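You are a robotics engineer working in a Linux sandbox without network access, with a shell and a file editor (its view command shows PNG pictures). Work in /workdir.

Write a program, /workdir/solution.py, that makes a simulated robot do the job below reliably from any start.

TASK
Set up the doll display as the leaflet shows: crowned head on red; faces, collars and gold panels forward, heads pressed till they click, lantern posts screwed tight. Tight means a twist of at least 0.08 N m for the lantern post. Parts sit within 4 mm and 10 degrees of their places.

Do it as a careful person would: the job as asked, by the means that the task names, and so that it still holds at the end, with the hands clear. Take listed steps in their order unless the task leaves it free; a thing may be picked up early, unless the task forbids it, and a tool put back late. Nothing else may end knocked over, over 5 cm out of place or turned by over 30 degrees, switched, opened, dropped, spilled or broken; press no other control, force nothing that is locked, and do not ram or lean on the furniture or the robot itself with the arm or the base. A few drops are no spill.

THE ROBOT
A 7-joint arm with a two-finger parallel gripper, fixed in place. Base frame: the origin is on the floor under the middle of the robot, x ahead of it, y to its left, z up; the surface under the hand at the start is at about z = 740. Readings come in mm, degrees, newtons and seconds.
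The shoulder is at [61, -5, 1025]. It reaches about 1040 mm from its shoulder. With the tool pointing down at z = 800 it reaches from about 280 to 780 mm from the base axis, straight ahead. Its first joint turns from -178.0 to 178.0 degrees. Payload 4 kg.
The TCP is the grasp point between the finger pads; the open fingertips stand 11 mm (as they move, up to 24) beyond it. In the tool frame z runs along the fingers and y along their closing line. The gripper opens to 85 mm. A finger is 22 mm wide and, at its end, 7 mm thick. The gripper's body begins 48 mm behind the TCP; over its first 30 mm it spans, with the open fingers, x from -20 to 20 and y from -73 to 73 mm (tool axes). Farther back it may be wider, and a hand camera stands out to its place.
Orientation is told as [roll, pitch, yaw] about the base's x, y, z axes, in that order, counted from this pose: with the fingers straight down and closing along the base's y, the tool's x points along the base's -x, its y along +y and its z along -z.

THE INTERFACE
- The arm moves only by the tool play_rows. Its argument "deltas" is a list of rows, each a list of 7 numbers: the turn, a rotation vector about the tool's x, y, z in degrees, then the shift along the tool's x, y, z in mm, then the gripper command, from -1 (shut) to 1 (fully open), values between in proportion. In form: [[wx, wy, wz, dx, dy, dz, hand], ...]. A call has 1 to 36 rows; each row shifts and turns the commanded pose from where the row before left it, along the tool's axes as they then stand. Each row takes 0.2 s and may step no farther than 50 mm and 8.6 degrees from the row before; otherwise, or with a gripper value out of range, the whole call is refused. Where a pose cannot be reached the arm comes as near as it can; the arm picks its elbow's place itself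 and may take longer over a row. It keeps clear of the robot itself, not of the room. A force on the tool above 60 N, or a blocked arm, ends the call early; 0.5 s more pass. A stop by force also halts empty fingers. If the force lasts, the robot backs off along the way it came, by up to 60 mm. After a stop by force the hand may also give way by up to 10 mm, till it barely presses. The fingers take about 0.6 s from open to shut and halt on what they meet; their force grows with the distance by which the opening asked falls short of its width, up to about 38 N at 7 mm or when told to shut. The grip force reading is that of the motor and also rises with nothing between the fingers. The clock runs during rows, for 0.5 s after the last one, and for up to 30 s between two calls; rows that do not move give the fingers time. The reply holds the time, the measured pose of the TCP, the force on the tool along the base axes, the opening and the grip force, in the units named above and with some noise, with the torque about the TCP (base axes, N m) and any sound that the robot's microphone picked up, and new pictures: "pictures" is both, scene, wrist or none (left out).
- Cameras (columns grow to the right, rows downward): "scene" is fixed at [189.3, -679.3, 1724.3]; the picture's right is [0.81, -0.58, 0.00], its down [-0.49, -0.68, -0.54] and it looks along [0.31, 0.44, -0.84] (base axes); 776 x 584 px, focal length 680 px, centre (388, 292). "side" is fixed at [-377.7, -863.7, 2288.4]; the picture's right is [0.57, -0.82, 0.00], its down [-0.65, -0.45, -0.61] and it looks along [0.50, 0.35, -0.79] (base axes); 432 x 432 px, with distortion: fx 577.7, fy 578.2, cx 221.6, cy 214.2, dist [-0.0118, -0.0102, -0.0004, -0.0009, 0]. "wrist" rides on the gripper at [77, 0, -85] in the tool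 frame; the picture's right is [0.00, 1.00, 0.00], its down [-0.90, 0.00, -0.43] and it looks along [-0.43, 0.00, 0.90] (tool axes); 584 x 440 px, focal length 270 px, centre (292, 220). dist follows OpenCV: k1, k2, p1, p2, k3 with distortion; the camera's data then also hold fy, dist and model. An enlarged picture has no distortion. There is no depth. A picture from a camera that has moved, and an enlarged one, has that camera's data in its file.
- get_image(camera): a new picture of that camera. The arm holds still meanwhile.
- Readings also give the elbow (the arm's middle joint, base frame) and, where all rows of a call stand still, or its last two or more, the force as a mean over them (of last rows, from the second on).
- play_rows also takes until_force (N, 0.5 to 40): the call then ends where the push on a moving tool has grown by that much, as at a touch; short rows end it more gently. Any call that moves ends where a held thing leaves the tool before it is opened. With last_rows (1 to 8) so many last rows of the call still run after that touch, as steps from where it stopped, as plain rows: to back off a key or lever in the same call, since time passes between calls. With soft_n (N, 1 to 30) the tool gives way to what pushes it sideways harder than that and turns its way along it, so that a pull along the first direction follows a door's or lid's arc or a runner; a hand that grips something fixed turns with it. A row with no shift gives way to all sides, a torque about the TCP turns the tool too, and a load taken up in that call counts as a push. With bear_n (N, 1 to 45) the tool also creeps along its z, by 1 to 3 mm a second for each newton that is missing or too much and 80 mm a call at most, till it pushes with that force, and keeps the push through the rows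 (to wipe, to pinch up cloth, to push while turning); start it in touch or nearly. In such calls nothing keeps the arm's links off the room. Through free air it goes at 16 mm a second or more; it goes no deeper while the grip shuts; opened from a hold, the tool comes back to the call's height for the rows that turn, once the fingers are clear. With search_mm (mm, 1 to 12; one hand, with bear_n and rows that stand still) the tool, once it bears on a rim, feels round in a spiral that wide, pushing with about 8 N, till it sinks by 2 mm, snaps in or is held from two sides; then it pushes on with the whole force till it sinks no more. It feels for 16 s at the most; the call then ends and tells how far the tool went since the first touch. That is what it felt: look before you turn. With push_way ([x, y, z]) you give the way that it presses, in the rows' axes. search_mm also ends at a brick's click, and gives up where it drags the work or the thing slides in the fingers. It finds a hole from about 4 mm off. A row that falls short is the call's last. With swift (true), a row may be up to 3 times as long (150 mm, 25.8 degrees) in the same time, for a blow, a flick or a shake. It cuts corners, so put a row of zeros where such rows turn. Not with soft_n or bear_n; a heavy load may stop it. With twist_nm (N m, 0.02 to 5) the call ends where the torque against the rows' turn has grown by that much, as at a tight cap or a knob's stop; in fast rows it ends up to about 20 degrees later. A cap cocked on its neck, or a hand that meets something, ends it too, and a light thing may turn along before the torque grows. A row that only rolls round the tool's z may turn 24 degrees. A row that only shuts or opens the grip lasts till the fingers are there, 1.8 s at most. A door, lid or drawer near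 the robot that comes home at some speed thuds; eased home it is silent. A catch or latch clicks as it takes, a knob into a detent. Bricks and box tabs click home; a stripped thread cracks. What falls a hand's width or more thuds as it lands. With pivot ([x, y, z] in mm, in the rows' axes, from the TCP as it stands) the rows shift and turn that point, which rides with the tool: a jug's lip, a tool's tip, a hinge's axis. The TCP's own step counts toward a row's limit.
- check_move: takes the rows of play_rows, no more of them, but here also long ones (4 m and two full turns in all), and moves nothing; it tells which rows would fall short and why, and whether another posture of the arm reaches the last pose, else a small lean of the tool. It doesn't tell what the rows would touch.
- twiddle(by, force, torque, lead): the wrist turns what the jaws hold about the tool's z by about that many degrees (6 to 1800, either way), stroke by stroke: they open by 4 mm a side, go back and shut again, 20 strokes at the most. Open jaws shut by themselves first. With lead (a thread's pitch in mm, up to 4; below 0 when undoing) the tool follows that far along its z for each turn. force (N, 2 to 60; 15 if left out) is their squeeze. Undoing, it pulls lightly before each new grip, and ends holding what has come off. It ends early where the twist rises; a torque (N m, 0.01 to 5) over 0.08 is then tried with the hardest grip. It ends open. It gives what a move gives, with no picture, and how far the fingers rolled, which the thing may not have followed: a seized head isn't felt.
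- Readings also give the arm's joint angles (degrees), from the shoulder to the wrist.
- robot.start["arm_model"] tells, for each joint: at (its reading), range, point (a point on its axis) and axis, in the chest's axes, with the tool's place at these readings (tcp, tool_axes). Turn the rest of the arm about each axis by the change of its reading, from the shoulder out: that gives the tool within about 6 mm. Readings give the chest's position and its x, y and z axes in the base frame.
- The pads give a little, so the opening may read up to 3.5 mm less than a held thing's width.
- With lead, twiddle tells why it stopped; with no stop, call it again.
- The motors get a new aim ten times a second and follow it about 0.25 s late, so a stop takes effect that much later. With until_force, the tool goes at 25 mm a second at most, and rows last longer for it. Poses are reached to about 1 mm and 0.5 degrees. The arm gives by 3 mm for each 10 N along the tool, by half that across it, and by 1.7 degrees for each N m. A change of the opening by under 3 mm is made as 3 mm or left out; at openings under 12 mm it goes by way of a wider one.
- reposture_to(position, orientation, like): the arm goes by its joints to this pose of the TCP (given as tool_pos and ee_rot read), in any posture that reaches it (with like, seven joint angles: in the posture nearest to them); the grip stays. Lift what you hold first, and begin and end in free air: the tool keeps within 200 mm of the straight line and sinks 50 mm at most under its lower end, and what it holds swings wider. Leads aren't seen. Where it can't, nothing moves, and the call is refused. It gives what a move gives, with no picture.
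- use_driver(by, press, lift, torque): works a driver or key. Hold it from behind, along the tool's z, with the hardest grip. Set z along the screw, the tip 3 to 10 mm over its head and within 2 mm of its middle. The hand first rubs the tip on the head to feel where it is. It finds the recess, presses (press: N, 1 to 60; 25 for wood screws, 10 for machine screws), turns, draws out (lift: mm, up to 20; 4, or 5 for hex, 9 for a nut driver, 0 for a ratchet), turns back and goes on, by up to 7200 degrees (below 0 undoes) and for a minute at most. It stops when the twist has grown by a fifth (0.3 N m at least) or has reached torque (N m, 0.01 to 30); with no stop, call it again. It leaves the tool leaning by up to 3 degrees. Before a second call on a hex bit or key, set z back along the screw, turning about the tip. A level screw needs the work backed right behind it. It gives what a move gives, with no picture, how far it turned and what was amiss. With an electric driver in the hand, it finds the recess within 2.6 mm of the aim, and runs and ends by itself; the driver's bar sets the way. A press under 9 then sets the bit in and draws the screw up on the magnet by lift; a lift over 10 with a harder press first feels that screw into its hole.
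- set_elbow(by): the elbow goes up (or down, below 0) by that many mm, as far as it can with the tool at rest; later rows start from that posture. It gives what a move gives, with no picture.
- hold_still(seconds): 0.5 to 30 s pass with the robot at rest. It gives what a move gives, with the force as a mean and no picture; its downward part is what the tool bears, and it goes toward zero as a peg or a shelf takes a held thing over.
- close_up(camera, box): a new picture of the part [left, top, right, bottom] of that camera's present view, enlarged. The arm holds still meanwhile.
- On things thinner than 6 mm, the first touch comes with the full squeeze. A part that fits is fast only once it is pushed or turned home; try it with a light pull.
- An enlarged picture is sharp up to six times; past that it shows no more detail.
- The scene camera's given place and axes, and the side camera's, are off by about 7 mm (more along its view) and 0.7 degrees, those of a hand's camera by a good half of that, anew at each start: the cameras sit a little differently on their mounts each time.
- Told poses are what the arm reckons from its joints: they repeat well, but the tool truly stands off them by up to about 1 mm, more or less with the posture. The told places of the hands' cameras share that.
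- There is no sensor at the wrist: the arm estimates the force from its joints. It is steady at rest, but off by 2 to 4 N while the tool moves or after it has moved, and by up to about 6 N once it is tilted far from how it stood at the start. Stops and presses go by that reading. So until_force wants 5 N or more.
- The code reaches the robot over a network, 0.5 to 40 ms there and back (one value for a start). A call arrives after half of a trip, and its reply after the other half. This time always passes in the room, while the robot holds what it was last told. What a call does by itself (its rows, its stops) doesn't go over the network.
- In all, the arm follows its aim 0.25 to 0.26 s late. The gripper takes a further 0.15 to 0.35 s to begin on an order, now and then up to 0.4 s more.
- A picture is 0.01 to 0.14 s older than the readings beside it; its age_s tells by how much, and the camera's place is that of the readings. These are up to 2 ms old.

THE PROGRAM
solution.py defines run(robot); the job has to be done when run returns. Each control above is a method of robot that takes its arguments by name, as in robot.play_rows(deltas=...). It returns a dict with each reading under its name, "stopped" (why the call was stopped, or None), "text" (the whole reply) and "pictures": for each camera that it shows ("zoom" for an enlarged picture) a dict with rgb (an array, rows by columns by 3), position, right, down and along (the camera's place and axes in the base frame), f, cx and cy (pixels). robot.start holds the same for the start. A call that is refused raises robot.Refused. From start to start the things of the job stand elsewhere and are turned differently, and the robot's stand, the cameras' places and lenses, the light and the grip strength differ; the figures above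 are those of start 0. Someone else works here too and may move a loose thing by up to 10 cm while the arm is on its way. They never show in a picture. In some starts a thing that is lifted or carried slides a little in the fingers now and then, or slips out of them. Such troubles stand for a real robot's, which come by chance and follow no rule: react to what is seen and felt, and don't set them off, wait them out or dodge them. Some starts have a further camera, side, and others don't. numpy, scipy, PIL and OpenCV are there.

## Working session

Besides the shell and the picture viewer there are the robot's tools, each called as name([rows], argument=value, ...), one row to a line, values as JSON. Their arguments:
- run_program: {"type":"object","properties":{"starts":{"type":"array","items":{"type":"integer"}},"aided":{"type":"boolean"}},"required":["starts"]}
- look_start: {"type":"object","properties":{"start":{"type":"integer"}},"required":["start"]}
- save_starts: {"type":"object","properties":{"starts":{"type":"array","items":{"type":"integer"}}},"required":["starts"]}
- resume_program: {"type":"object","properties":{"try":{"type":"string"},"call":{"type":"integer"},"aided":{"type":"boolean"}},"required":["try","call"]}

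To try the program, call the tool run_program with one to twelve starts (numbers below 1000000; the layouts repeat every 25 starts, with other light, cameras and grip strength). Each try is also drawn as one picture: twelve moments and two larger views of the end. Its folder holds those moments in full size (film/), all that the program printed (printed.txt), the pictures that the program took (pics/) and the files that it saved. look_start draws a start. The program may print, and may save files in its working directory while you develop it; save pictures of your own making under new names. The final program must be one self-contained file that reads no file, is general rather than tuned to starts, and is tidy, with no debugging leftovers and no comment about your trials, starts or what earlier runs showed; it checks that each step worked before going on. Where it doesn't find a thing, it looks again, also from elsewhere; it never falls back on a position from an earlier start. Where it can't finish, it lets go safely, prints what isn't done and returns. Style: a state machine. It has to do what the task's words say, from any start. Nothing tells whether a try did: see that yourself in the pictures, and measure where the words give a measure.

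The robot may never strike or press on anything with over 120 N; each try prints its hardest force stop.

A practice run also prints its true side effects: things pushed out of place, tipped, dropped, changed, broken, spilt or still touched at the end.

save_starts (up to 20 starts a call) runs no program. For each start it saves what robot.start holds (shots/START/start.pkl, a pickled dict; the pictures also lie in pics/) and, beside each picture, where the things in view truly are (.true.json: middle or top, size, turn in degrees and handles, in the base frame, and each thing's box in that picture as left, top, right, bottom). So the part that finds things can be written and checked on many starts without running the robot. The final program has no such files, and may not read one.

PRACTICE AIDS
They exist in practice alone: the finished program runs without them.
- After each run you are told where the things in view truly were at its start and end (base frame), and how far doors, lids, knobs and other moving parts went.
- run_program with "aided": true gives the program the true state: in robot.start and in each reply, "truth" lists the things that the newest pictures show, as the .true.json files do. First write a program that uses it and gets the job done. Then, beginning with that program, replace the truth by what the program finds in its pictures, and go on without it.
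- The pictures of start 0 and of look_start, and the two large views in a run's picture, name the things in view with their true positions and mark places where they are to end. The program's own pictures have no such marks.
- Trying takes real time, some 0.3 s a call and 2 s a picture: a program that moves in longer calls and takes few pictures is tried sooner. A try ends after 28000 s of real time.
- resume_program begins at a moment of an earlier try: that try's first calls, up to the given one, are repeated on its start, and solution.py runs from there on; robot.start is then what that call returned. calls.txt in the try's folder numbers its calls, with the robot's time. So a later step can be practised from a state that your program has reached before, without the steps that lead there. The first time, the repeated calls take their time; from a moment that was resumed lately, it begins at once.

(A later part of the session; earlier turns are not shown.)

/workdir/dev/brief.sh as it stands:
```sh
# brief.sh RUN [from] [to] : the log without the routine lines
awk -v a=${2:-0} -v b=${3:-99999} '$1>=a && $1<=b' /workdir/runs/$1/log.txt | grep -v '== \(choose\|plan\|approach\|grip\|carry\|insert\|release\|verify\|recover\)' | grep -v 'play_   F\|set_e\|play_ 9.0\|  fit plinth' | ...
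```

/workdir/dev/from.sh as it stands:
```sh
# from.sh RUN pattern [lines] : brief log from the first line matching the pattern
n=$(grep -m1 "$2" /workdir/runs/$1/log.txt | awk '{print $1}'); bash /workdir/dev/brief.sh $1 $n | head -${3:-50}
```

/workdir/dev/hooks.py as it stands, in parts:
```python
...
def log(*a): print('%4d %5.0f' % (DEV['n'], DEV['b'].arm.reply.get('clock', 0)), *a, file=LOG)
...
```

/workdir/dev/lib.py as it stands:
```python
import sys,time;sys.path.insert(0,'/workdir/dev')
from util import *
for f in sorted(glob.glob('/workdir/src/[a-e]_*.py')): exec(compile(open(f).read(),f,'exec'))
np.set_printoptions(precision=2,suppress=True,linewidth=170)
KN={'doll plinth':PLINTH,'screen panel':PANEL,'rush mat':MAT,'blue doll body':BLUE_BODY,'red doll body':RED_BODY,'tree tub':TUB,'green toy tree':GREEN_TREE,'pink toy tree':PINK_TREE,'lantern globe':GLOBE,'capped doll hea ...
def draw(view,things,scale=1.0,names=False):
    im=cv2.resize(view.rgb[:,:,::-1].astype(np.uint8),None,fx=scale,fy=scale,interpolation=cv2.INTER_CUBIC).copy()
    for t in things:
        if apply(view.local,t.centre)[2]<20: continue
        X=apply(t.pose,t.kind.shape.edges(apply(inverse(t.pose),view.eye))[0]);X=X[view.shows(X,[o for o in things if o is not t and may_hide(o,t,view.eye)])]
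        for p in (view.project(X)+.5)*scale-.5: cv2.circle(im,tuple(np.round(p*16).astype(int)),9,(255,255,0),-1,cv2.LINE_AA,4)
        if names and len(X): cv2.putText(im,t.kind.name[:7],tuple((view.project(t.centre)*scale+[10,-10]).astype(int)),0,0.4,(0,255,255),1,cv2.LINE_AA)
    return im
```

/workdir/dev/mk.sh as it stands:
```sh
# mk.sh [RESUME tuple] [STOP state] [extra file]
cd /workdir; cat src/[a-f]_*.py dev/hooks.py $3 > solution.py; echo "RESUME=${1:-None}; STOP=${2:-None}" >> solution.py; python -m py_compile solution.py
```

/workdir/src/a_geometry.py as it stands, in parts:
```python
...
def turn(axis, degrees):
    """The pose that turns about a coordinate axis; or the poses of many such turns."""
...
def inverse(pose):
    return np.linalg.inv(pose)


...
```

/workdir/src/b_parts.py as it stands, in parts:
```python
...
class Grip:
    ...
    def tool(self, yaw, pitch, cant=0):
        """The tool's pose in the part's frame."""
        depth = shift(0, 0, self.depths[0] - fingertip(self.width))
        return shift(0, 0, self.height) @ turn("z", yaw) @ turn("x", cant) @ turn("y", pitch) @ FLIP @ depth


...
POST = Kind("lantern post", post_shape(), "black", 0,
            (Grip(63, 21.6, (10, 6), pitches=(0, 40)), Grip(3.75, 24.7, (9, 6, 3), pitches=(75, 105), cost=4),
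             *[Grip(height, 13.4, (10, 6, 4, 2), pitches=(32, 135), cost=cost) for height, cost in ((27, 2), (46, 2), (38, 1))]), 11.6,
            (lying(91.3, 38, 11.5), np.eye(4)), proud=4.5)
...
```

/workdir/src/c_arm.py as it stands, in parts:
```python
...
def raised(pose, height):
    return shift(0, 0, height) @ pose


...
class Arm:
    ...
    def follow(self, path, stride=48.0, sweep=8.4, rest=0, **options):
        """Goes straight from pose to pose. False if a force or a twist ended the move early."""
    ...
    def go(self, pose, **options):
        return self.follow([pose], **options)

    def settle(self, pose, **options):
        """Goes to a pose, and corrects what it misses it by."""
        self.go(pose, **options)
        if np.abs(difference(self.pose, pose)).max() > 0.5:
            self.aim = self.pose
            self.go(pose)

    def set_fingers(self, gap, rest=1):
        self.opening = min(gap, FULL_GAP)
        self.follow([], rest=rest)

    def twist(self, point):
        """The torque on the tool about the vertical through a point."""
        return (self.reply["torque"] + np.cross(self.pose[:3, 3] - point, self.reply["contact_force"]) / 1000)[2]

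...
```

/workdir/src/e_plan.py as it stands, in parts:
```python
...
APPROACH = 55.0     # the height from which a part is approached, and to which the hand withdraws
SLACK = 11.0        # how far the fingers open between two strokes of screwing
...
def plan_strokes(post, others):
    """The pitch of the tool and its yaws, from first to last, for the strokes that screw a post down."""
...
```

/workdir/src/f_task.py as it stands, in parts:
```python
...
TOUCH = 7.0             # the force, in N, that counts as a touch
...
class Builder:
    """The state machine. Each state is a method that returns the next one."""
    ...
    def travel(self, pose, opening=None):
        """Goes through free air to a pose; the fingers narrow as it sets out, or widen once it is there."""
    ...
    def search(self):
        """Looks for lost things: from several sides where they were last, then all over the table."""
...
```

View /tmp/s.png

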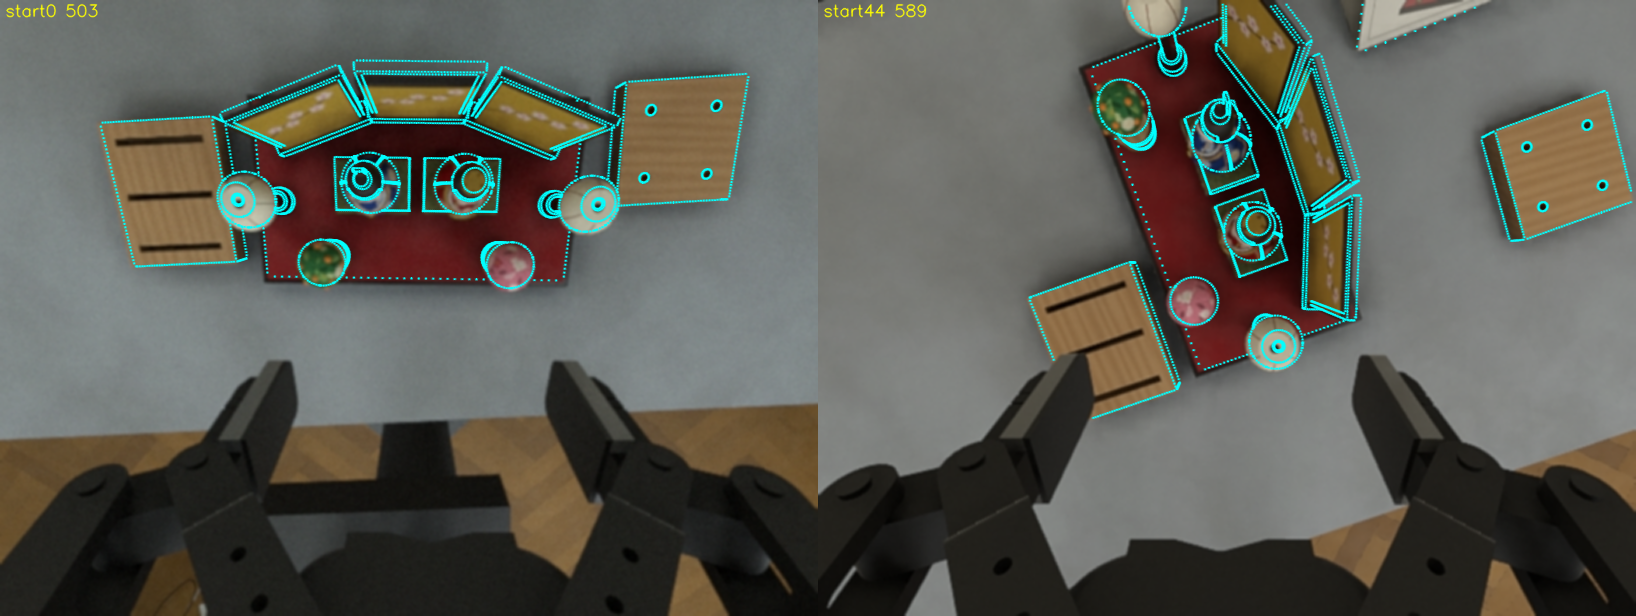

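```bash
cd /workdir && for r in 0 39 31 44 48 27; do echo "--- $r"; bash dev/from.sh 025_start$r 'plan screen' 400 | grep -v 'best_fit\|pinpoint\| fit ' | awk '{ $2=""; print }' | cut -c1-100 | head -42; done
```

```text
--- 0
441  plan plinth w 5.8 gaps (27.8, 27.8) cost 0.1 tilt 0 0 cpu 0.0
452  fit_held screen panel q=0.81 [0.4 -0.8 0.2 0.4 0 -0.1]
454  7.0 [2.2 0.1 13.9 -0.1 -2.7 0.3] F [-3.6, -0.2, 2.6] gap 6.0
456  7.0 [-0.3 0.8 -0.3 0.2 0 0.2] F [-3.8, -0.5, 6.2] gap 6.0
460  plan plinth w 5.8 gaps (27.8, 27.8) cost 0.1 tilt 0 0 cpu 0.0
471  fit_held screen panel q=0.77 [0. 0.4 0.2 -0.2 0.1 -0.2]
474  7.0 [3.2 0.2 13.9 0.1 -3. -0.2] F [-1.8, 0.4, 0.6] gap 6.0
476  7.0 [0.1 0.4 -0.3 0 0.1 0 ] F [-2.9, 0.2, 5.1] gap 6.0
480  plan plinth w 5.8 gaps (27.8, 27.8) cost 0.1 tilt 0 0 cpu 0.0
491  fit_held screen panel q=0.76 [-0.6 0.7 0.3 -0.3 -0.6 0 ]
494  7.0 [-2.4 0.3 13.7 0 2.8 0.1] F [-1.2, -1.4, 0.0] gap 6.0
496  7.0 [-0.1 0.2 0 -0.2 -0.4 0.2] F [-2.1, -0.1, 6.3] gap 6.0
500  == inspect screen panel
512  == report screen panel
512  end real 1080 cpu 71
--- 39
498  plan plinth w 5.8 gaps (27.8, 27.8) cost 1.3 tilt 7 8 cpu 0.0
510  fit_held screen panel q=0.7 [0. -0.6 -0.4 0.1 -0.5 -0.8]
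513  7.0 [-2.1 -0.2 13.6 0.2 2.7 0 ] F [0.4, -1.2, 2.0] gap 5.9
515  7.0 [-0.1 0.2 0.3 0.1 0 0.2] F [-0.9, -0.6, 4.7] gap 5.9
519  plan plinth w 5.8 gaps (18.8, 27.8) cost 1.2 tilt 15 15 cpu 0.0
530  fit_held screen panel q=0.71 [1. -0.3 -0.3 0 0.3 -0.3]
533  7.0 [3.2 -0.2 14.4 0 -3.3 -0.1] F [-0.8, -2.1, 0.2] gap 5.9
535  7.0 [-0.6 -0.4 1. 0 0.2 -0.1] F [-1.9, -2.1, 5.6] gap 5.9
539  plan plinth w 5.8 gaps (27.8, 27.8) cost 0.0 tilt 0 0 cpu 0.0
550  fit_held screen panel q=0.57 [-39.1 -1.7 -0.9 0.7 -22.4 0.5]
550  plan plinth w 5.8 gaps (27.8, 27.8) cost 0.8 tilt 0 22 cpu 0.0
554  fit_held screen panel q=0.76 [-1.3 -1.9 -0.2 0.7 -0.7 0.5]
556  7.0 [-2.8 -0.3 16.8 0 3. 0.1] F [-1.2, -2.1, 7.1] gap 5.9
560  7.0 [-4.2 0 16.8 -0.2 3.4 -0.3] F [-1.3, -1.2, 1.8] gap 5.9
564  7.0 [-2.8 -0.8 16.8 0 3. -0.1] F [-2.8, -3.2, 7.0] gap 5.9
568  7.0 [-3.4 2.5 16.9 0.4 3.1 0.1] F [-0.6, -1.9, 6.3] gap 5.9
572  7.0 [-3.1 -0.8 16.8 0.1 3.2 0.1] F [-2.6, -3.2, 4.7] gap 5.9
576  7.0 [-2.9 1.7 16.8 0.1 2.8 -0.1] F [-1.5, -2.3, 5.1] gap 5.9
580  7.0 [-4.1 -1.6 16.9 0.1 3.3 -0.2] F [-1.4, -4.1, 4.7] gap 5.9
581  !! Trouble('it did not go into its place')
582  plan plinth w 5.8 gaps (27.8, 27.8) cost 0.9 tilt 26 23 cpu 0.0
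585  fit_held screen panel q=0.71 [3. 1.1 3.1 -0.4 3.2 -0.6]
588  7.0 [-3.3 0.1 15.3 0.3 3.1 -0.1] F [-1.0, -3.9, 3.7] gap 5.9
590  7.0 [1.3 0 15.1 0.2 -0.1 0.1] F [-1.9, -2.2, 3.4] gap 5.9
594  7.0 [-3.8 0.5 15.2 0.1 3.5 -0.2] F [-1.4, -2.2, 4.2] gap 5.9
596  7.0 [2.1 0.6 15. 0 -0.2 0.1] F [-0.7, -2.3, 3.0] gap 5.9
600  7.0 [-3. -0.4 15.3 0.1 3.1 0 ] F [-1.3, -3.5, 4.0] gap 5.9
602  7.0 [1.1 -0.3 14.9 0.1 0 0 ] F [-2.4, -2.7, 2.1] gap 5.9
606  7.0 [-3. 1.1 15.1 -0.1 3.2 0 ] F [0.3, -1.6, 2.6] gap 5.9
608  7.0 [2.2 1.6 15.2 0.4 -0.4 0 ] F [-1.2, -2.0, 2.9] gap 5.9
612  7.0 [-2.7 -0.8 15.2 0.2 3. -0.2] F [-2.3, -4.9, 3.6] gap 5.9
614  7.0 [0.3 -0.4 14.7 0.6 0.3 -0.2] F [-2.6, -1.7, 1.3] gap 5.9
618  7.0 [-3.3 1.7 15.2 0.1 3.1 0.1] F [-0.4, -1.3, 3.2] gap 5.9
620  7.0 [1.7 1.5 15. 0.2 -0.2 0.3] F [-0.1, -1.8, 1.9] gap 5.9
624  7.0 [-4.2 -0.9 15.1 0.3 3.2 -0.2] F [-2.9, -4.4, 3.0] gap 5.9
626  7.0 [0.7 -0.3 14.7 0.7 0 0.1] F [-2.0, -3.2, 3.4] gap 5.9
627  !! Trouble('it did not go into its place')
628  plan plinth w 5.8 gaps (27.8, 27.8) cost 0.7 tilt 20 20 cpu 0.0
631  fit_held screen panel q=0.69 [49. -2.9 10.2 1.1 26.7 1.8]
631  plan plinth w 5.8 gaps (27.8, 27.8) cost 0.4 tilt 20 7 cpu 0.0
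634  fit_held screen panel q=0.67 [3.1 3.5 0 -2. 1.3 -0.1]
637  7.0 [-3.7 0.4 12.8 0.1 3.1 0 ] F [0.0, -0.6, 0.9] gap 5.9
--- 31
483  plan plinth w 5.8 gaps (27.8, 27.8) cost 0.8 tilt 7 7 cpu 0.0
495  fit_held screen panel q=0.75 [-2.7 0.2 -0.7 0 -1.5 -0.2]
498  7.0 [-3.1 0.7 13.8 0.1 3. 0.2] F [0.1, -1.6, 0.7] gap 6.1
500  7.0 [0.3 0.6 0.4 0.1 -0.1 0.3] F [-0.1, -0.5, 4.1] gap 6.1
504  plan plinth w 5.8 gaps (18.8, 27.8) cost 1.2 tilt 15 15 cpu 0.0
516  fit_held screen panel q=0.67 [-7.8 4.1 15.8 -1.7 -1.6 -0.1]
516  plan plinth w 5.8 gaps (27.8, 27.8) cost 0.6 tilt 15 17 cpu 0.0
519  fit_held screen panel q=0.68 [-44.6 -2.1 -18.6 1. -24.6 -0.2]
519  plan plinth w 5.8 gaps (27.8, 27.8) cost 2.3 tilt 17 41 cpu 0.0
522  fit_held screen panel q=0.77 [11.2 -0.1 8.6 0 8. 0.2]
525  7.0 [3.2 0.2 14.2 0.1 -3.2 0 ] F [0.7, -1.8, -1.0] gap 6.1
527  7.0 [0.3 0.6 -2. 0.1 0 -0.1] F [0.3, -0.5, -0.1] gap 6.1
531  plan plinth w 5.8 gaps (27.8, 27.8) cost 0.0 tilt 0 0 cpu 0.0
541  fit_held screen panel q=0.71 [-4.1 0.6 0.4 -0.3 -2.2 -0.4]
544  7.0 [-2.9 0.5 13.5 0 2.7 0 ] F [0.3, -1.4, -0.4] gap 6.1
546  7.0 [-0.4 0.5 13.7 -0.2 0.2 0 ] F [-0.6, -0.6, 0.9] gap 6.1
549  7.0 [-2.9 0.9 13.6 0.3 2.9 0 ] F [1.1, -1.4, -0.4] gap 6.1
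551  7.0 [1.9 0.1 13.7 0 -0.5 0.1] F [-0.5, -0.1, 1.7] gap 6.1
555  7.0 [-1.7 -0.3 13.6 0.2 3. 0.1] F [1.9, -3.5, -0.3] gap 6.1
557  7.0 [1.8 -0.8 13.4 0.3 -0.2 0.3] F [-1.3, -1.8, 0.2] gap 6.1
558  7.0 [1.8 -0.8 13.6 0 -0.5 0.3] F [-1.6, -1.9, 1.1] gap 6.1
561  7.0 [-4.6 1.2 14.5 0 3.4 -0.1] F [1.6, -2.6, -0.3] gap 6.1
563  7.0 [1.3 0.4 13.5 -0.2 -0.3 -0.1] F [-0.9, -0.7, 0.6] gap 6.1
567  7.0 [-3.3 -1.7 18.6 -0.1 2.9 -0.1] F [-0.9, -1.0, 1.4] gap 6.1
571  7.0 [-2.7 1.6 13.5 0.1 3.2 0.3] F [0.1, 1.2, -0.3] gap 6.1
573  7.0 [1.6 1.2 13.4 0.1 -0.2 0.3] F [-0.5, -1.3, 1.7] gap 6.1
574  7.0 [1.4 1.3 13.3 0.1 -0.3 0.3] F [-1.1, -1.0, 2.3] gap 6.1
575  12.0 [1.1 1.3 13.4 0.1 -0.2 0.3] F [-0.9, -1.3, 2.2] gap 6.1
579  7.0 [-3.7 -2. 18.3 -0.2 2.9 -0.1] F [-0.3, -1.0, -0.6] gap 6.1
580  !! Trouble('it did not go into its place')
581  plan plinth w 5.8 gaps (27.8, 27.8) cost -0.0 tilt 5 2 cpu 0.0
584  fit_held screen panel q=0.77 [-3.3 0.2 0.1 -0.1 -1.8 0.1]
587  7.0 [-3.1 0.9 13. 0.4 3. 0 ] F [-1.3, -0.8, 0.0] gap 6.1
589  7.0 [-0.3 0.5 12.9 0.1 -0.1 0.2] F [-0.1, -1.4, 0.0] gap 6.1
590  7.0 [0.3 0.6 12.9 0.1 -0.2 0.2] F [-0.4, -1.8, 0.3] gap 6.1
591  12.0 [-0.2 0.6 12.9 0 -0.1 0.2] F [-0.1, -2.7, 1.3] gap 6.1
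595  7.0 [-3.1 0.6 13.4 0.1 3.1 0.2] F [0.7, -0.9, -1.3] gap 6.1
597  7.0 [0.4 0.2 12.5 0 0.2 0.3] F [-2.1, 0.1, 0.2] gap 6.1
598  7.0 [-0.2 0.2 12.5 0 0.2 0.3] F [-1.1, -0.6, -0.3] gap 6.1
599  12.0 [0.4 0.1 12.5 0 0.2 0.3] F [-1.1, -0.8, -0.3] gap 6.1
603  7.0 [-3.7 -0.6 18.2 0.1 2.8 0.3] F [0.7, -0.9, -1.3] gap 6.1
607  7.0 [-2.3 0.9 13.2 0 2.8 -0.2] F [0.6, -0.9, 0.2] gap 6.1
--- 44
488  plan plinth w 5.8 gaps (27.8, 27.8) cost 0.2 tilt 0 0 cpu 0.0
500  fit_held screen panel q=0.68 [-2.5 0 -0.1 0.1 -1.3 -0.3]
502  7.0 [2.6 -0.1 15.5 0 -3. 0 ] F [-1.9, 2.3, 4.1] gap 6.1
504  7.0 [1.1 -0.1 0 0 -0.6 -0.1] F [-2.1, 0.3, 1.0] gap 6.1
508  plan plinth w 5.8 gaps (27.8, 27.8) cost 1.0 tilt 7 7 cpu 0.0
519  fit_held screen panel q=0.71 [0.4 -0.3 0 0.1 0.1 0.2]
522  7.0 [3.4 0.2 14.2 -0.2 -3.2 0 ] F [-0.3, 0.8, 0.9] gap 6.1
524  7.0 [-0.1 0.6 0.3 -0.1 0 -0.1] F [-2.2, 1.0, 3.2] gap 6.1
528  plan plinth w 5.8 gaps (27.8, 27.8) cost 0.2 tilt 0 0 cpu 0.0
539  fit_held screen panel q=0.63 [-3.5 3.4 0.1 -1.7 -2. 0 ]
542  7.0 [-2.3 -0.1 18.7 0.2 2.9 0 ] F [-0.8, 1.1, -0.2] gap 6.1
545  7.0 [-2.9 0.8 18.7 0.2 2.7 0 ] F [-1.3, 1.3, 5.2] gap 6.1
549  7.0 [-2.7 -1.5 18.3 -0.2 2.7 0.1] F [-2.0, 0.5, 0.9] gap 6.1
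553  7.0 [-3.3 2.8 13.6 0.5 3.2 0 ] F [-1.4, 0.5, 1.1] gap 6.1
555  7.0 [2. 2.5 13. 0.5 -0.6 -0.2] F [-3.8, 1.3, 0.7] gap 6.1
556  7.0 [1.9 2.4 12.9 0.2 -0.4 -0.3] F [-4.1, 0.8, 1.1] gap 6.1
557  12.0 [1.6 2.5 13.2 0.4 -0.5 -0.3] F [-4.6, 1.9, 1.8] gap 6.1
561  7.0 [-2.9 -0.6 18.7 0 3. -0.3] F [-2.1, 1.6, -0.3] gap 6.1
564  7.0 [-2.6 2.4 13.5 0.3 3. 0.2] F [-2.1, -2.0, 1.8] gap 6.1
566  7.0 [1.4 2.4 0.2 0 -0.6 0 ] F [-2.7, -0.4, 6.0] gap 6.1
570  == inspect screen panel
581  == inspect lantern globe
587  == inspect green tree
598  == inspect screen panel
600  == report screen panel
600  end real 1267 cpu 78
--- 48
694  plan plinth w 81.7 gaps (85.0, 85.0) cost 5.8 tilt 15 15 cpu 0.0
706  fit_held screen panel q=0.8 [0.2 0.1 1.2 0.1 0.3 -0.3]
708  7.0 [-2.3 0.4 14.4 0.1 2.7 -0.3] F [1.4, -0.6, 0.0] gap 82.0
710  7.0 [-0.4 -0.2 -1.2 -0.2 0 -0.1] F [0.7, -1.7, 3.5] gap 82.0
717  plan plinth w 5.8 gaps (18.8, 27.8) cost 5.4 tilt 38 38 cpu 0.0
728  fit_held screen panel q=0.82 [13.3 0.9 -5.1 -0.2 7.5 0 ]
728  plan plinth w 5.8 gaps (27.8, 27.8) cost 3.1 tilt 37 45 cpu 0.0
731  fit_held screen panel q=0.79 [0.2 0.2 -0.2 0 0 -0.1]
734  7.0 [2.4 -0.2 13.4 -0.1 -2.7 -0.3] F [-1.6, 1.6, 0.4] gap 6.0
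736  7.0 [-0.1 0 6.1 0 0.4 0 ] F [-1.0, 1.5, 0.8] gap 6.0
737  7.0 [0.2 -0.3 6.1 0.1 0.3 -0.1] F [-0.5, 1.6, 3.2] gap 6.0
738  12.0 [1.3 0.7 4.7 0.2 0.8 0 ] F [-3.3, -2.4, 11.6] gap 6.0
739  !! Trouble('it did not go into its place')
740  plan plinth w 5.8 gaps (27.8, 27.8) cost 3.2 tilt 45 45 cpu 0.0
743  fit_held screen panel q=0.81 [1.6 0 0 0.1 0.6 0.2]
746  7.0 [3. -0.1 13.6 0 -2.9 0.1] F [-1.7, 1.7, 0.1] gap 6.0
748  7.0 [0.7 0 4.1 -0.1 0 0.2] F [-1.5, 2.6, 0.9] gap 6.0
749  7.0 [1.3 -0.2 3.8 0 0 0.1] F [-1.4, 1.9, 0.8] gap 6.0
750  12.0 [1.9 0.6 3.2 0.1 0.3 0.1] F [-2.6, 0.2, 9.2] gap 6.0
751  !! Trouble('it did not go into its place')
752  plan plinth w 5.8 gaps (27.8, 27.8) cost 3.2 tilt 45 46 cpu 0.0
755  fit_held screen panel q=0.84 [1.6 0.2 -0.1 -0.1 0.5 -0.1]
757  7.0 [2.4 -0.9 13.5 -0.2 -3. -0.2] F [-3.2, 2.4, 0.0] gap 6.0
759  7.0 [-0.5 -0.1 2.4 0.2 0.6 0 ] F [-1.9, 2.6, 1.9] gap 6.0
767  plan plinth w 5.8 gaps (27.8, 27.8) cost 0.5 tilt 0 0 cpu 0.0
777  fit_held screen panel q=0.73 [-0.8 -0.1 0.1 0.2 -0.2 -0.2]
780  7.0 [-2.8 0 13.7 -0.3 2.8 0 ] F [-0.5, -0.8, 0.9] gap 6.0
782  7.0 [0.1 0.2 -0.3 -0.1 -0.2 0 ] F [-0.8, -0.7, 3.9] gap 6.0
786  == inspect screen panel
805  !! Trouble('it does not sit in its place')
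805  plan plinth w 5.8 gaps (27.8, 27.8) cost 0.6 tilt 3 0 cpu 0.0
816  fit_held screen panel q=0.79 [-35.9 -1.1 -2.9 0.5 -20.7 -0.5]
816  plan plinth w 5.8 gaps (27.8, 27.8) cost 0.7 tilt 0 21 cpu 0.0
820  fit_held screen panel q=0.8 [0.6 2.2 -0.5 -0.9 0.3 -0.3]
823  7.0 [2.7 0.7 14.4 0.2 -2.8 0.2] F [-0.2, 1.8, 0.6] gap 6.0
825  7.0 [3.9 -0.7 8. -0.2 -0.4 0.1] F [0.2, 0.6, -1.2] gap 6.0
826  7.0 [2.9 -1.9 4.5 -0.4 -0.6 0.1] F [0.2, -1.6, 1.1] gap 6.0
827  12.0 [2.4 -0.7 3.8 -0.3 -0.7 0 ] F [-2.8, 0.6, 9.5] gap 6.0
828  !! Trouble('it did not go into its place')
829  plan plinth w 5.8 gaps (27.8, 27.8) cost 0.7 tilt 21 20 cpu 0.0
832  fit_held screen panel q=0.81 [7.2 0 1.4 -0.1 3. 0.2]
835  7.0 [2.4 1.2 14.5 0.4 -3. 0 ] F [1.0, 0.0, -0.7] gap 6.0
--- 27
492  plan plinth w 5.8 gaps (18.8, 27.8) cost 1.2 tilt 15 15 cpu 0.0
502  fit_held screen panel q=0.77 [-14.3 -0.3 0.8 0.3 -6.1 -0.2]
505  7.0 [3. 0.8 13.4 0.2 -2.9 -0.3] F [-0.8, -1.3, -0.1] gap 6.0
507  7.0 [0.7 0.4 7.2 0.2 -0.2 0.1] F [-1.1, -2.2, 2.3] gap 6.0
508  7.0 [1. 0.3 7.2 0.2 -0.2 0.1] F [-1.1, -2.3, 2.1] gap 6.0
509  12.0 [0.7 0.1 7.1 0.1 0 0.1] F [-1.3, -1.4, 1.8] gap 6.0
510  !! Trouble('it did not go into its place')
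511  plan plinth w 5.8 gaps (27.8, 27.8) cost 0.8 tilt 21 21 cpu 0.0
514  fit_held screen panel q=0.78 [-3.3 0 -1.1 0.2 -1.6 -0.3]
517  7.0 [2.8 0.3 13.3 -0.1 -3. -0.1] F [0.3, -2.6, -1.4] gap 6.0
519  7.0 [0.1 0.5 6. 0.1 0.1 0.1] F [0.4, -2.3, -0.1] gap 6.0
520  7.0 [0.5 0.6 6. 0.1 0.1 0 ] F [-0.8, -2.7, 0.1] gap 6.0
521  12.0 [1. 0.2 5.7 0.1 0 0 ] F [-1.0, -3.2, -0.5] gap 6.0
522  !! Trouble('it did not go into its place')
523  plan plinth w 5.8 gaps (27.8, 27.8) cost 0.9 tilt 23 23 cpu 0.0
526  fit_held screen panel q=0.78 [-0.3 1.5 0 -0.8 -0.1 0.5]
529  7.0 [-3. 1.3 14.6 -0.1 3.1 -0.3] F [0.2, -2.5, 2.3] gap 6.0
531  7.0 [-0.3 0.4 5.8 -0.1 0.3 -0.1] F [0.6, -2.1, -1.4] gap 6.0
532  7.0 [0.3 0.5 5.7 -0.1 0.2 -0.1] F [0.6, -2.2, -0.3] gap 6.0
533  12.0 [1.2 0.5 5.9 -0.2 0 -0.2] F [-0.4, -1.5, 0.1] gap 6.0
534  !! Trouble('it did not go into its place')
535  plan plinth w 5.8 gaps (27.8, 27.8) cost 1.0 tilt 23 23 cpu 0.0
538  fit_held screen panel q=0.78 [1.4 -0.1 1. 0 0.8 0.1]
541  7.0 [-2.3 0.2 14.5 0 2.8 -0.1] F [-0.6, -1.2, -0.5] gap 6.0
543  7.0 [1.3 0.7 6.1 0.1 -0.3 -0.1] F [-2.2, -0.8, -1.5] gap 6.0
544  7.0 [1.4 0.8 6. 0.1 -0.3 -0.1] F [-1.6, -0.7, -1.5] gap 6.0
545  12.0 [1.8 0.5 6. 0 -0.3 -0.1] F [-2.1, -1.3, -0.8] gap 6.0
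546  !! Trouble('it did not go into its place')
547  plan plinth w 5.8 gaps (27.8, 27.8) cost 0.9 tilt 22 22 cpu 0.0
550  fit_held screen panel q=0.78 [-2. -3.3 -1.2 1.5 -1. 0 ]
552  7.0 [-2.5 -0.9 12.8 -0.2 2.9 0.2] F [-0.6, 0.5, -1.6] gap 6.0
554  7.0 [-0.5 -0.7 5.8 0 0.1 -0.2] F [1.3, -1.6, -2.2] gap 6.0
555  7.0 [-0.3 -0.8 5.8 0 0.1 -0.1] F [0.8, -1.1, -2.5] gap 6.0
556  12.0 [-0.6 -0.8 5.8 -0.1 0.1 -0.2] F [0.8, -0.1, -2.7] gap 6.0
557  !! Trouble('it did not go into its place')
558  plan plinth w 5.8 gaps (27.8, 27.8) cost 1.0 tilt 23 23 cpu 0.0
561  fit_held screen panel q=0.8 [3.1 1.2 1.3 -0.7 1.6 0 ]
563  7.0 [-3.2 0.1 13.5 0.1 3. 0 ] F [-1.9, 1.0, -0.1] gap 6.0
565  7.0 [0.1 -0.4 6.6 0 0 0 ] F [-0.7, -1.2, -0.8] gap 6.0
566  7.0 [-0.4 -0.1 6.3 -0.1 0.4 0 ] F [-0.8, -2.5, -0.8] gap 6.0
567  12.0 [-0.8 -0.3 6.2 0 0.5 0 ] F [-1.6, -1.4, -0.9] gap 6.0
568  !! Trouble('it did not go into its place')
```

```bash
cd /workdir && cat > dev/twists.py <<'E'
import sys,re
for run in sys.argv[1:]:
    cur=None;out=[]
    for l in open('/workdir/runs/%s/log.txt'%run):
        w=l.split()
        if len(w)>3 and w[2]=='==':
            if cur is not None: print(run[4:],start,' '.join(out))
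            cur=[] if w[3]=='screw' else None;out=[];start=w[0]
        elif cur is not None:
            m=re.search(r'play_\s+F \[(.*?)\] Tz (\S+) gap (\S+)',l)
            if m:
                tz,gap=float(m[2]),float(m[3])
                if gap<26: held=tz;g=gap
                else: out.append('%.2f(%.1f)'%(held-tz,g))
            if '!!' in l: out.append(l[11:].strip())
E
python dev/twists.py 025_start48 025_start0 025_start39 025_start31 025_start44 025_start27; bash dev/from.sh 025_start48 'screw' 400 | grep -n '!!\|plan ' | head -30; cat runs/025_start48/printed.txt | head -20
```

```text
start48 84 0.13(20.8) -0.25(20.8) -0.02(20.8) -0.04(20.8) 0.03(20.8) -0.08(20.8) 0.13(20.8) 0.20(20.8)
start48 180 -0.01(21.2) 0.11(21.2) 0.02(21.2) 0.11(21.2) 0.03(21.2) 0.07(21.6) 0.07(21.6) 0.08(21.6) 0.11(21.6) 0.05(21.6) !! Trouble('it did not get tight')
start48 253 0.12(21.6) 0.14(21.6) 0.01(21.6) 0.08(21.6) 0.07(21.6) -0.07(21.6) 0.09(21.6) 0.13(21.6) 0.08(21.6) 0.08(21.6) !! Trouble('it did not get tight')
start48 321 0.08(21.6) 0.14(21.6) 0.04(21.6) 0.14(21.6) 0.08(21.6) 0.08(21.6) 0.01(21.6) 0.17(21.6) 0.10(21.6) 0.11(21.6) !! Trouble('it did not get tight')
start48 395 0.08(21.6) 0.10(21.6) 0.07(21.6) -0.09(21.6) 0.03(21.6) 0.08(21.6) 0.18(21.6) 0.07(21.6) 0.20(21.6) 0.10(21.6)
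start0 100 0.07(20.8) 0.03(20.8) 0.05(20.8) -0.02(20.8) 0.00(20.8) 0.25(20.8) 0.00(20.8) 0.29(20.8) 0.23(20.8)
start0 186 -0.02(21.2) 0.02(21.2) -0.02(21.2) 0.04(21.2) -0.08(21.2) 0.36(21.6) 0.37(21.2)
start39 91 -0.06(21.6) -0.05(21.6) -0.09(21.1) 0.03(20.9) 0.17(20.9) -0.05(21.1) 0.07(21.6) -0.06(21.6) -0.01(21.1) -0.09(20.9) 0.14(20.9) 0.28(21.1)
start39 196 0.05(21.1) 0.06(21.1) -0.02(21.1) 0.03(21.1) -0.06(21.1) 0.26(21.1) 0.13(21.1)
start31 87 -0.02(21.1) 0.04(21.1) -0.20(20.8) 0.06(21.1) 0.09(21.8) 0.24(20.8) 0.09(21.1) 0.05(21.8) 0.06(20.8) 0.04(21.1) 0.07(21.8) -0.09(20.8) 0.12(20.8) 0.18(20.8)
start31 223 0.03(20.8) -0.06(20.8) -0.01(20.8) -0.11(20.8) -0.05(20.8) 0.06(21.1) 0.14(21.1) 0.15(21.1) 0.22(21.1)
start44 108 0.12(20.9) -0.01(21.2) 0.03(21.2) 0.17(20.9) -0.01(21.6) -0.11(21.2) -0.13(20.9) -0.18(21.6) 0.00(20.9) 0.34(21.2) 0.23(21.2)
start44 218 0.16(20.9) 0.06(20.9) 0.00(20.9) 0.06(20.9) 0.09(20.9) 0.22(21.2)
start27 125 0.16(21.2) -0.10(20.8) -0.02(21.2) -0.01(20.8) 0.11(21.2) -0.08(21.2) 0.09(20.8) -0.01(21.5) 0.24(21.2) 0.14(21.2)
start27 211 -0.05(20.5) -0.09(20.5) 0.14(20.5) 0.03(20.5) 0.06(21.5) 0.33(21.2) 0.21(21.5)
4: 140 251 plan table w 13.4 gaps (35.4, 35.4) cost 2.3 tilt 6 6 cpu 1.1
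9: 156 274 plan plinth w 13.4 gaps (35.4, 35.4) cost 11.0 tilt 32 60 cpu 0.2
20: 250 461 !! Trouble('it did not get tight') 
23: 319 603 !! Trouble('it did not get tight') 
26: 392 750 !! Trouble('it did not get tight') 
29: 465 895 plan plinth w 47.6 gaps (69.6, 60.6) cost 0.8 tilt 0 0 cpu 0.1
37: 486 923 plan plinth w 47.6 gaps (69.6, 60.6) cost 1.5 tilt 0 0 cpu 0.2
40: 495 936 !! Trouble('the fingers did not close on it as they should') 
41: 496 937 plan plinth w 47.6 gaps (69.6, 60.6) cost 1.5 tilt 0 0 cpu 0.2
44: 501 941 plan plinth w 47.6 gaps (69.6, 60.6) cost 1.2 tilt 0 0 cpu 0.2
51: 518 962 plan plinth w 51.8 gaps (73.8, 73.8) cost 0.8 tilt 0 0 cpu 0.1
58: 539 994 plan plinth w 51.8 gaps (73.8, 73.8) cost 0.6 tilt 0 0 cpu 0.2
65: 559 1028 plan plinth w 29.4 gaps (42.4, 51.4) cost 6.0 tilt 45 45 cpu 0.4
69: 563 1034 plan plinth w 29.4 gaps (51.4, 51.4) cost 6.0 tilt 45 45 cpu 0.3
79: 584 1060 plan plinth w 29.4 gaps (51.4, 51.4) cost 6.2 tilt 31 60 cpu 0.3
82: 588 1069 plan plinth w 29.4 gaps (51.4, 51.4) cost 6.1 tilt 29 60 cpu 0.3
94: 616 1102 plan plinth w 42 gaps (64, 64) cost 0.3 tilt 0 0 cpu 0.0
101: 635 1127 plan plinth w 42 gaps (64, 64) cost 1.4 tilt 8 8 cpu 0.1
108: 653 1147 plan plinth w 40 gaps (62, 62) cost 0.3 tilt 0 0 cpu 0.1
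117: 672 1168 plan plinth w 40 gaps (62, 62) cost 0.5 tilt 0 0 cpu 0.0
120: 675 1171 plan plinth w 40 gaps (62, 62) cost 0.5 tilt 0 0 cpu 0.1
128: 694 1191 plan plinth w 81.7 gaps (85.0, 85.0) cost 5.8 tilt 15 15 cpu 0.0
138: 717 1217 plan plinth w 5.8 gaps (18.8, 27.8) cost 5.4 tilt 38 38 cpu 0.0
143: 728 1235 plan plinth w 5.8 gaps (27.8, 27.8) cost 3.1 tilt 37 45 cpu 0.0
150: 739 1249 !! Trouble('it did not go into its place') 
151: 740 1250 plan plinth w 5.8 gaps (27.8, 27.8) cost 3.2 tilt 45 45 cpu 0.0
158: 751 1262 !! Trouble('it did not go into its place') 
159: 752 1263 plan plinth w 5.8 gaps (27.8, 27.8) cost 3.2 tilt 45 46 cpu 0.0
167: 767 1280 plan plinth w 5.8 gaps (27.8, 27.8) cost 0.5 tilt 0 0 cpu 0.0
190: 805 1314 !! Trouble('it does not sit in its place') 
lantern post: it did not get tight
lantern post: it did not get tight
lantern post: it did not get tight
mat: the fingers did not close on it as they should
the mat has been moved
screen panel: it did not go into its place
screen panel: it did not go into its place
screen panel: it does not sit in its place
screen panel: it did not go into its place
screen panel: it did not go into its place
screen panel: it did not go into its place
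screen panel: it did not go into its place
screen panel: it did not go into its place
screen panel: it did not go into its place
screen panel: it did not go into its place
Not done: screen panel
```

```bash
cd /workdir && cat > dev/e13.py <<'E'

def screw_test(self):
    arm, grip = self.arm, POST.grips[0]
    for job in self.jobs[3], self.jobs[2]:
        self.job, post = job, job.part
        pitch, yaws = plan_strokes(post, self.others)
        for first in (0, len(yaws) // 2):
            grasp = grip.tool(yaws[first], pitch)
            self.travel(raised(post.pose @ grasp, APPROACH), grip.width + SLACK)
            start = raised(post.pose @ grasp, -POST.proud / 2 * (not job.done))
            arm.settle(raised(start, 20), stride=30)
            arm.go(start, stride=5, until_force=TOUCH + 2)
            print('pitch', pitch, 'yaws', len(yaws), 'first', first)
            for gap in (grip.width + SLACK, 0, grip.width + SLACK, 0):
                arm.settle(start); arm.set_fingers(gap, rest=3); out = []; gaps = []
                for k in range(9):
                    if k: arm.follow([arm.aim @ inverse(grasp) @ turn("z", -6) @ grasp], rest=2)
                    out.append(arm.twist(post.centre)); gaps.append(arm.gap)
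                g = arm.reply['grasp_force']
                arm.set_fingers(grip.width + SLACK, rest=4)
                print('shut' if gap == 0 else 'open', ' '.join('%5.2f' % t for t in out), '| %5.2f' % arm.twist(post.centre), *(gaps + [g] if gap == 0 else ()))
            arm.go(raised(arm.aim, APPROACH), stride=20)
Builder.screw = screw_test
E
bash dev/mk.sh "('025_start48',253)" None dev/e13.py; ls runs/025_start48/v/state02*
```

```text
runs/025_start48/v/state0253.pkl
```

resume_program(try="025_start48", call=253)

```text
start 48: the program ran to its end; ended at 719 s after 205 calls; force stops 0; side effects: none; picture: runs/026_start48/film.png
truly, at the start (base frame, mm): doll plinth middle [598.0, 63.0, 768.0], turned -91.0 degrees; screen panel middle [673.0, 302.0, 806.0], turned -77.0 degrees; screen panel middle [721.0, 313.0, 806.0], turned -77.0 degrees; screen panel middle [770.0, 324.0, 806.0], turned -77.0 degrees; rush mat middle [537.0, 303.0, 747.0], turned -125.0 degrees; blue doll body middle [511.0, 531.0, 761.0], turned 109.0 degrees; tree tub middle [486.0, -246.0, 753.0], turned -89.0 degrees; green toy tree middle [458.0, 46.0, 775.0], turned -176.0 degrees; lantern globe middle [379.0, 24.0, 757.0], turned -44.0 degrees; rush mat middle [418.0, 137.0, 747.0], turned 153.0 degrees; red doll body middle [566.0, 416.0, 761.0], turned 101.0 degrees; tree tub middle [432.0, -132.0, 753.0], turned 7.0 degrees; pink toy tree middle [764.0, -37.0, 775.0], turned -18.0 degrees; lantern globe middle [550.0, -314.0, 757.0], turned 150.0 degrees; capped doll head middle [725.0, -264.0, 754.0], turned 50.0 degrees; lantern post middle [395.0, -244.0, 751.0], turned 142.0 degrees
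truly, at the end (base frame, mm): doll plinth middle [598.0, 64.0, 768.0], turned -91.0 degrees; screen panel middle [673.0, 302.0, 806.0], turned -77.0 degrees; screen panel middle [721.0, 313.0, 806.0], turned -77.0 degrees; screen panel middle [770.0, 324.0, 806.0], turned -77.0 degrees; rush mat middle [537.0, 303.0, 747.0], turned -125.0 degrees; blue doll body middle [511.0, 531.0, 761.0], turned 109.0 degrees; tree tub middle [538.0, 146.0, 777.0], turned -45.0 degrees; green toy tree middle [458.0, 46.0, 775.0], turned -176.0 degrees; lantern globe middle [379.0, 24.0, 757.0], turned -44.0 degrees; rush mat middle [418.0, 137.0, 747.0], turned 153.0 degrees; red doll body middle [566.0, 416.0, 761.0], turned 101.0 degrees; tree tub middle [536.0, -17.0, 777.0], turned 28.0 degrees; pink toy tree middle [764.0, -37.0, 775.0], turned -18.0 degrees; lantern globe middle [550.0, -314.0, 757.0], turned 150.0 degrees; capped doll head middle [725.0, -264.0, 754.0], turned 50.0 degrees; lantern post middle [592.0, 197.0, 806.0], turned -85.0 degrees
pitch 0 yaws 37 first 0
open  0.07 -0.13  0.00 -0.01 -0.00 -0.03 -0.10 -0.12 -0.00 | -0.01
shut -0.09 -0.06  0.12  0.04  0.15  0.09  0.10 -0.02  0.09 | -0.06 21.6 20.8 21.2 21.6 20.8 21.2 21.6 20.8 21.2 22.7
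open -0.08 -0.07 -0.04 -0.08 -0.01 -0.04 -0.02 -0.04  0.09 |  0.09
shut  0.04  0.12  0.12  0.12  0.09  0.18  0.14  0.13  0.06 | -0.08 21.2 20.8 21.2 21.6 20.8 21.2 21.6 20.8 21.2 22.9
pitch 0 yaws 37 first 18
open  0.05 -0.03 -0.07 -0.09 -0.05 -0.12 -0.08 -0.01 -0.11 | -0.11
shut -0.06  0.03  0.01  0.14  0.20  0.07  0.06  0.15  0.06 | -0.07 20.8 21.2 21.2 20.8 21.2 21.2 20.8 21.2 21.2 23.0
open  0.00 -0.07  0.06 -0.04  0.02 -0.02 -0.07 -0.13 -0.10 | -0.10
shut -0.09  0.19  0.12  0.11  0.25  0.08  0.16  0.12  0.09 | -0.05 20.8 21.2 21.2 20.8 21.2 21.2 20.8 21.2 21.2 23.1
pitch 0 yaws 37 first 0
open  0.01 -0.05 -0.04  0.00 -0.10  0.04 -0.06 -0.05  0.05 |  0.04
shut  0.00  0.12 -0.02  0.24  0.11  0.14  0.11  0.15  0.06 | -0.07 20.8 21.2 21.2 20.8 21.2 21.2 20.8 21.2 21.2 22.7
open  0.00  0.02  0.06 -0.07 -0.09 -0.06  0.01 -0.14 -0.01 | -0.01
shut  0.06  0.09  0.21  0.12  0.30  0.15  0.08  0.09  0.18 | -0.02 20.8 21.2 21.2 20.8 21.2 21.2 20.8 21.2 21.2 22.9
pitch 0 yaws 37 first 18
open -0.02 -0.02  0.05  0.02 -0.08  0.02 -0.05  0.04  0.10 |  0.10
shut -0.02  0.13  0.13  0.10  0.12  0.12  0.23  0.17  0.15 | -0.02 21.2 21.2 20.8 21.2 21.2 20.8 21.2 21.2 20.8 22.6
open  0.02 -0.05  0.08  0.08  0.03  0.06  0.00  0.06 -0.01 | -0.01
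shut -0.08 -0.01  0.13  0.30  0.06  0.18  0.28  0.07  0.14 |  0.01 21.2 21.2 20.8 21.2 21.2 20.8 21.2 21.2 20.8 22.7
Not done: lantern post, mat, mat, blue body, red body, capped head, crowned head, lantern globe, lantern globe, green tree, pink tree, screen panel, screen panel, screen panel
```

```bash
cd /workdir
awk '$1>=483 && $1<=504' runs/025_start48/log.txt | cut -c1-150; echo; grep -n -B8 -A6 'other head' runs/025_start44/log.txt | cut -c1-150; python dev/show.py 025_start48 3 0.9 490 491 500
```

```text
 483   920     play_   F [-0.5, -0.2, -0.7] Tz 0.11 gap 61.2 q3 -19.7  
 484   923 == verify mat
 485   923   fit plinth q=0.74 view [485] moved [-0.4 -0.2 -0.   0.  -0.  -0.1]
 486   923   fit mat q=0.92 view [486] moved [0.6 0.5 0.1 0.4 0.2 0.2]
 486   923 == choose 
 486   923 == plan mat
 486   923   plan plinth w 47.6 gaps (69.6, 60.6) cost 1.5 tilt 0 0 cpu 0.2
 486   923 == approach mat
 488   928     play_   F [-0.4, 1.1, 0.5] Tz 0.16 gap 70.5 q3 9.1  
 489   929   best_fit mat q=0.83 view [489] moved [-1.  -1.7 -0.  -0.  -0.  -0.2]
 490   929   pinpoint mat q=0.87 view [490] moved [-0.   0.   0.  -0.  -0.   0.2]
 490   929 == grip mat
 493   931     play_ 9.0  F [-1.2, -0.6, 0.8] Tz 0.05 gap 70.5 q3 7.0  
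 494   932     play_   F [-1.3, -0.5, 0.7] Tz 0.04 gap 0.0 q3 7.0  
 495   934     play_   F [-1.2, -0.5, 0.7] Tz 0.05 gap 69.9 q3 7.0  
 495   936   !! Trouble('the fingers did not close on it as they should') 
 495   936 == recover mat
 496   937 == choose 
 496   937 == plan mat
 496   937   plan plinth w 47.6 gaps (69.6, 60.6) cost 1.5 tilt 0 0 cpu 0.2
 496   937 == approach mat
 498   938 == search mat
 500   940     play_   F [-0.2, -0.3, 0.9] Tz -0.06 gap 84.8 q3 15.1  
 501   941   lost [] cpu 0.2 mount [ 3.1 -1.7  9.  -0.1  0.1 -0.1]
 501   941 == choose 
 501   941 == plan mat
 501   941   plan plinth w 47.6 gaps (69.6, 60.6) cost 1.2 tilt 0 0 cpu 0.2
 501   941 == approach mat
 503   943   best_fit mat q=0.81 view [503] moved [ 0.1  0.1 -0.  -0.  -0.  -0.1]
 504   943   pinpoint mat q=0.86 view [504] moved [ 0.1  0.  -0.  -0.  -0.   0. ]
 504   943 == grip mat

258- 340   586   fit red body q=0.94 view [340] moved [-0.6  0.4 -0.3  0.4  0.1 -0.7]
259- 340   586 == choose 
260- 340   586 == plan capped head
261- 340   586   plan plinth w 29.4 gaps (51.4, 51.4) cost 10.7 tilt 43 54 cpu 0.3
262- 340   586 == approach capped head
263- 342   592   best_fit capped head q=0.72 view [342] moved [ 0.3  0.2 -0.4 -1.4  1.9 -1.2]
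264- 343   592   pinpoint capped head q=0.72 view [343] moved [-0.8 -1.   0.   0.  38.   1.2]
265- 343   592   pinpoint crowned head q=0.74 view [343] moved [-0.7 -0.9 -0.1 -1.3  1.9  0.1]
266: 343   592   !! Trouble('it was the other head') 
267- 343   592 == recover capped head
268- 343   592 == choose 
269- 343   592 == plan capped head
270- 343   592   plan table w 29.4 gaps (51.4, 51.4) cost 2.0 tilt 1 3 cpu 2.1
271- 343   592 == approach capped head
272- 345   598   best_fit capped head q=0.48 view [345] moved [-0.1  0.3 -0.2 -1.  -2.4 -0.2]
273- 346   598   pinpoint capped head q=0.54 view [346] moved [ 0.1 -0.1  0.4 -0.3 -1.3 -0.2]
274- 346   598   pinpoint crowned head q=0.77 view [346] moved [ 0.1 -0.   0.3  0.1 -1.1  0.1]
275: 346   598   !! Trouble('it was the other head') 
276- 346   598 == recover capped head
277- 346   598 == choose 
278- 346   598 == plan capped head
279- 346   598   plan plinth w 29.4 gaps (51.4, 51.4) cost 9.2 tilt 38 52 cpu 0.3
280- 346   598 == approach capped head
281- 348   607     play_   F [-1.0, 2.0, -1.4] Tz 0.04 gap 51.5 q3 -27.9  Traceback (most recent call last):
  File "/workdir/dev/show.py", line 30, in <module>
    v,T=load_view(run,n);im=draw(v,[] if raw else present(T),scale)
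        ~~~~~~~~~^^^^^^^
  File "/workdir/dev/show.py", line 7, in load_view
    D=pickle.load(open('/workdir/runs/%s/v/%04d.pkl'%(run,n),'rb'));p=D['pic']
                  ~~~~^^^^^^^^^^^^^^^^^^^^^^^^^^^^^^^^^^^^^^^^^^^^
FileNotFoundError: [Errno 2] No such file or directory: '/workdir/runs/025_start48/v/0491.pkl'
```

```bash
cd /workdir && python dev/show.py 025_start48 3 0.9 489 490 498 025_start44 343r 343 346r; ls runs/025_start48/v | sed -n '/049[0-9]/p'
```

```text
0490.pkl
0498.pkl
state0496.pkl
```

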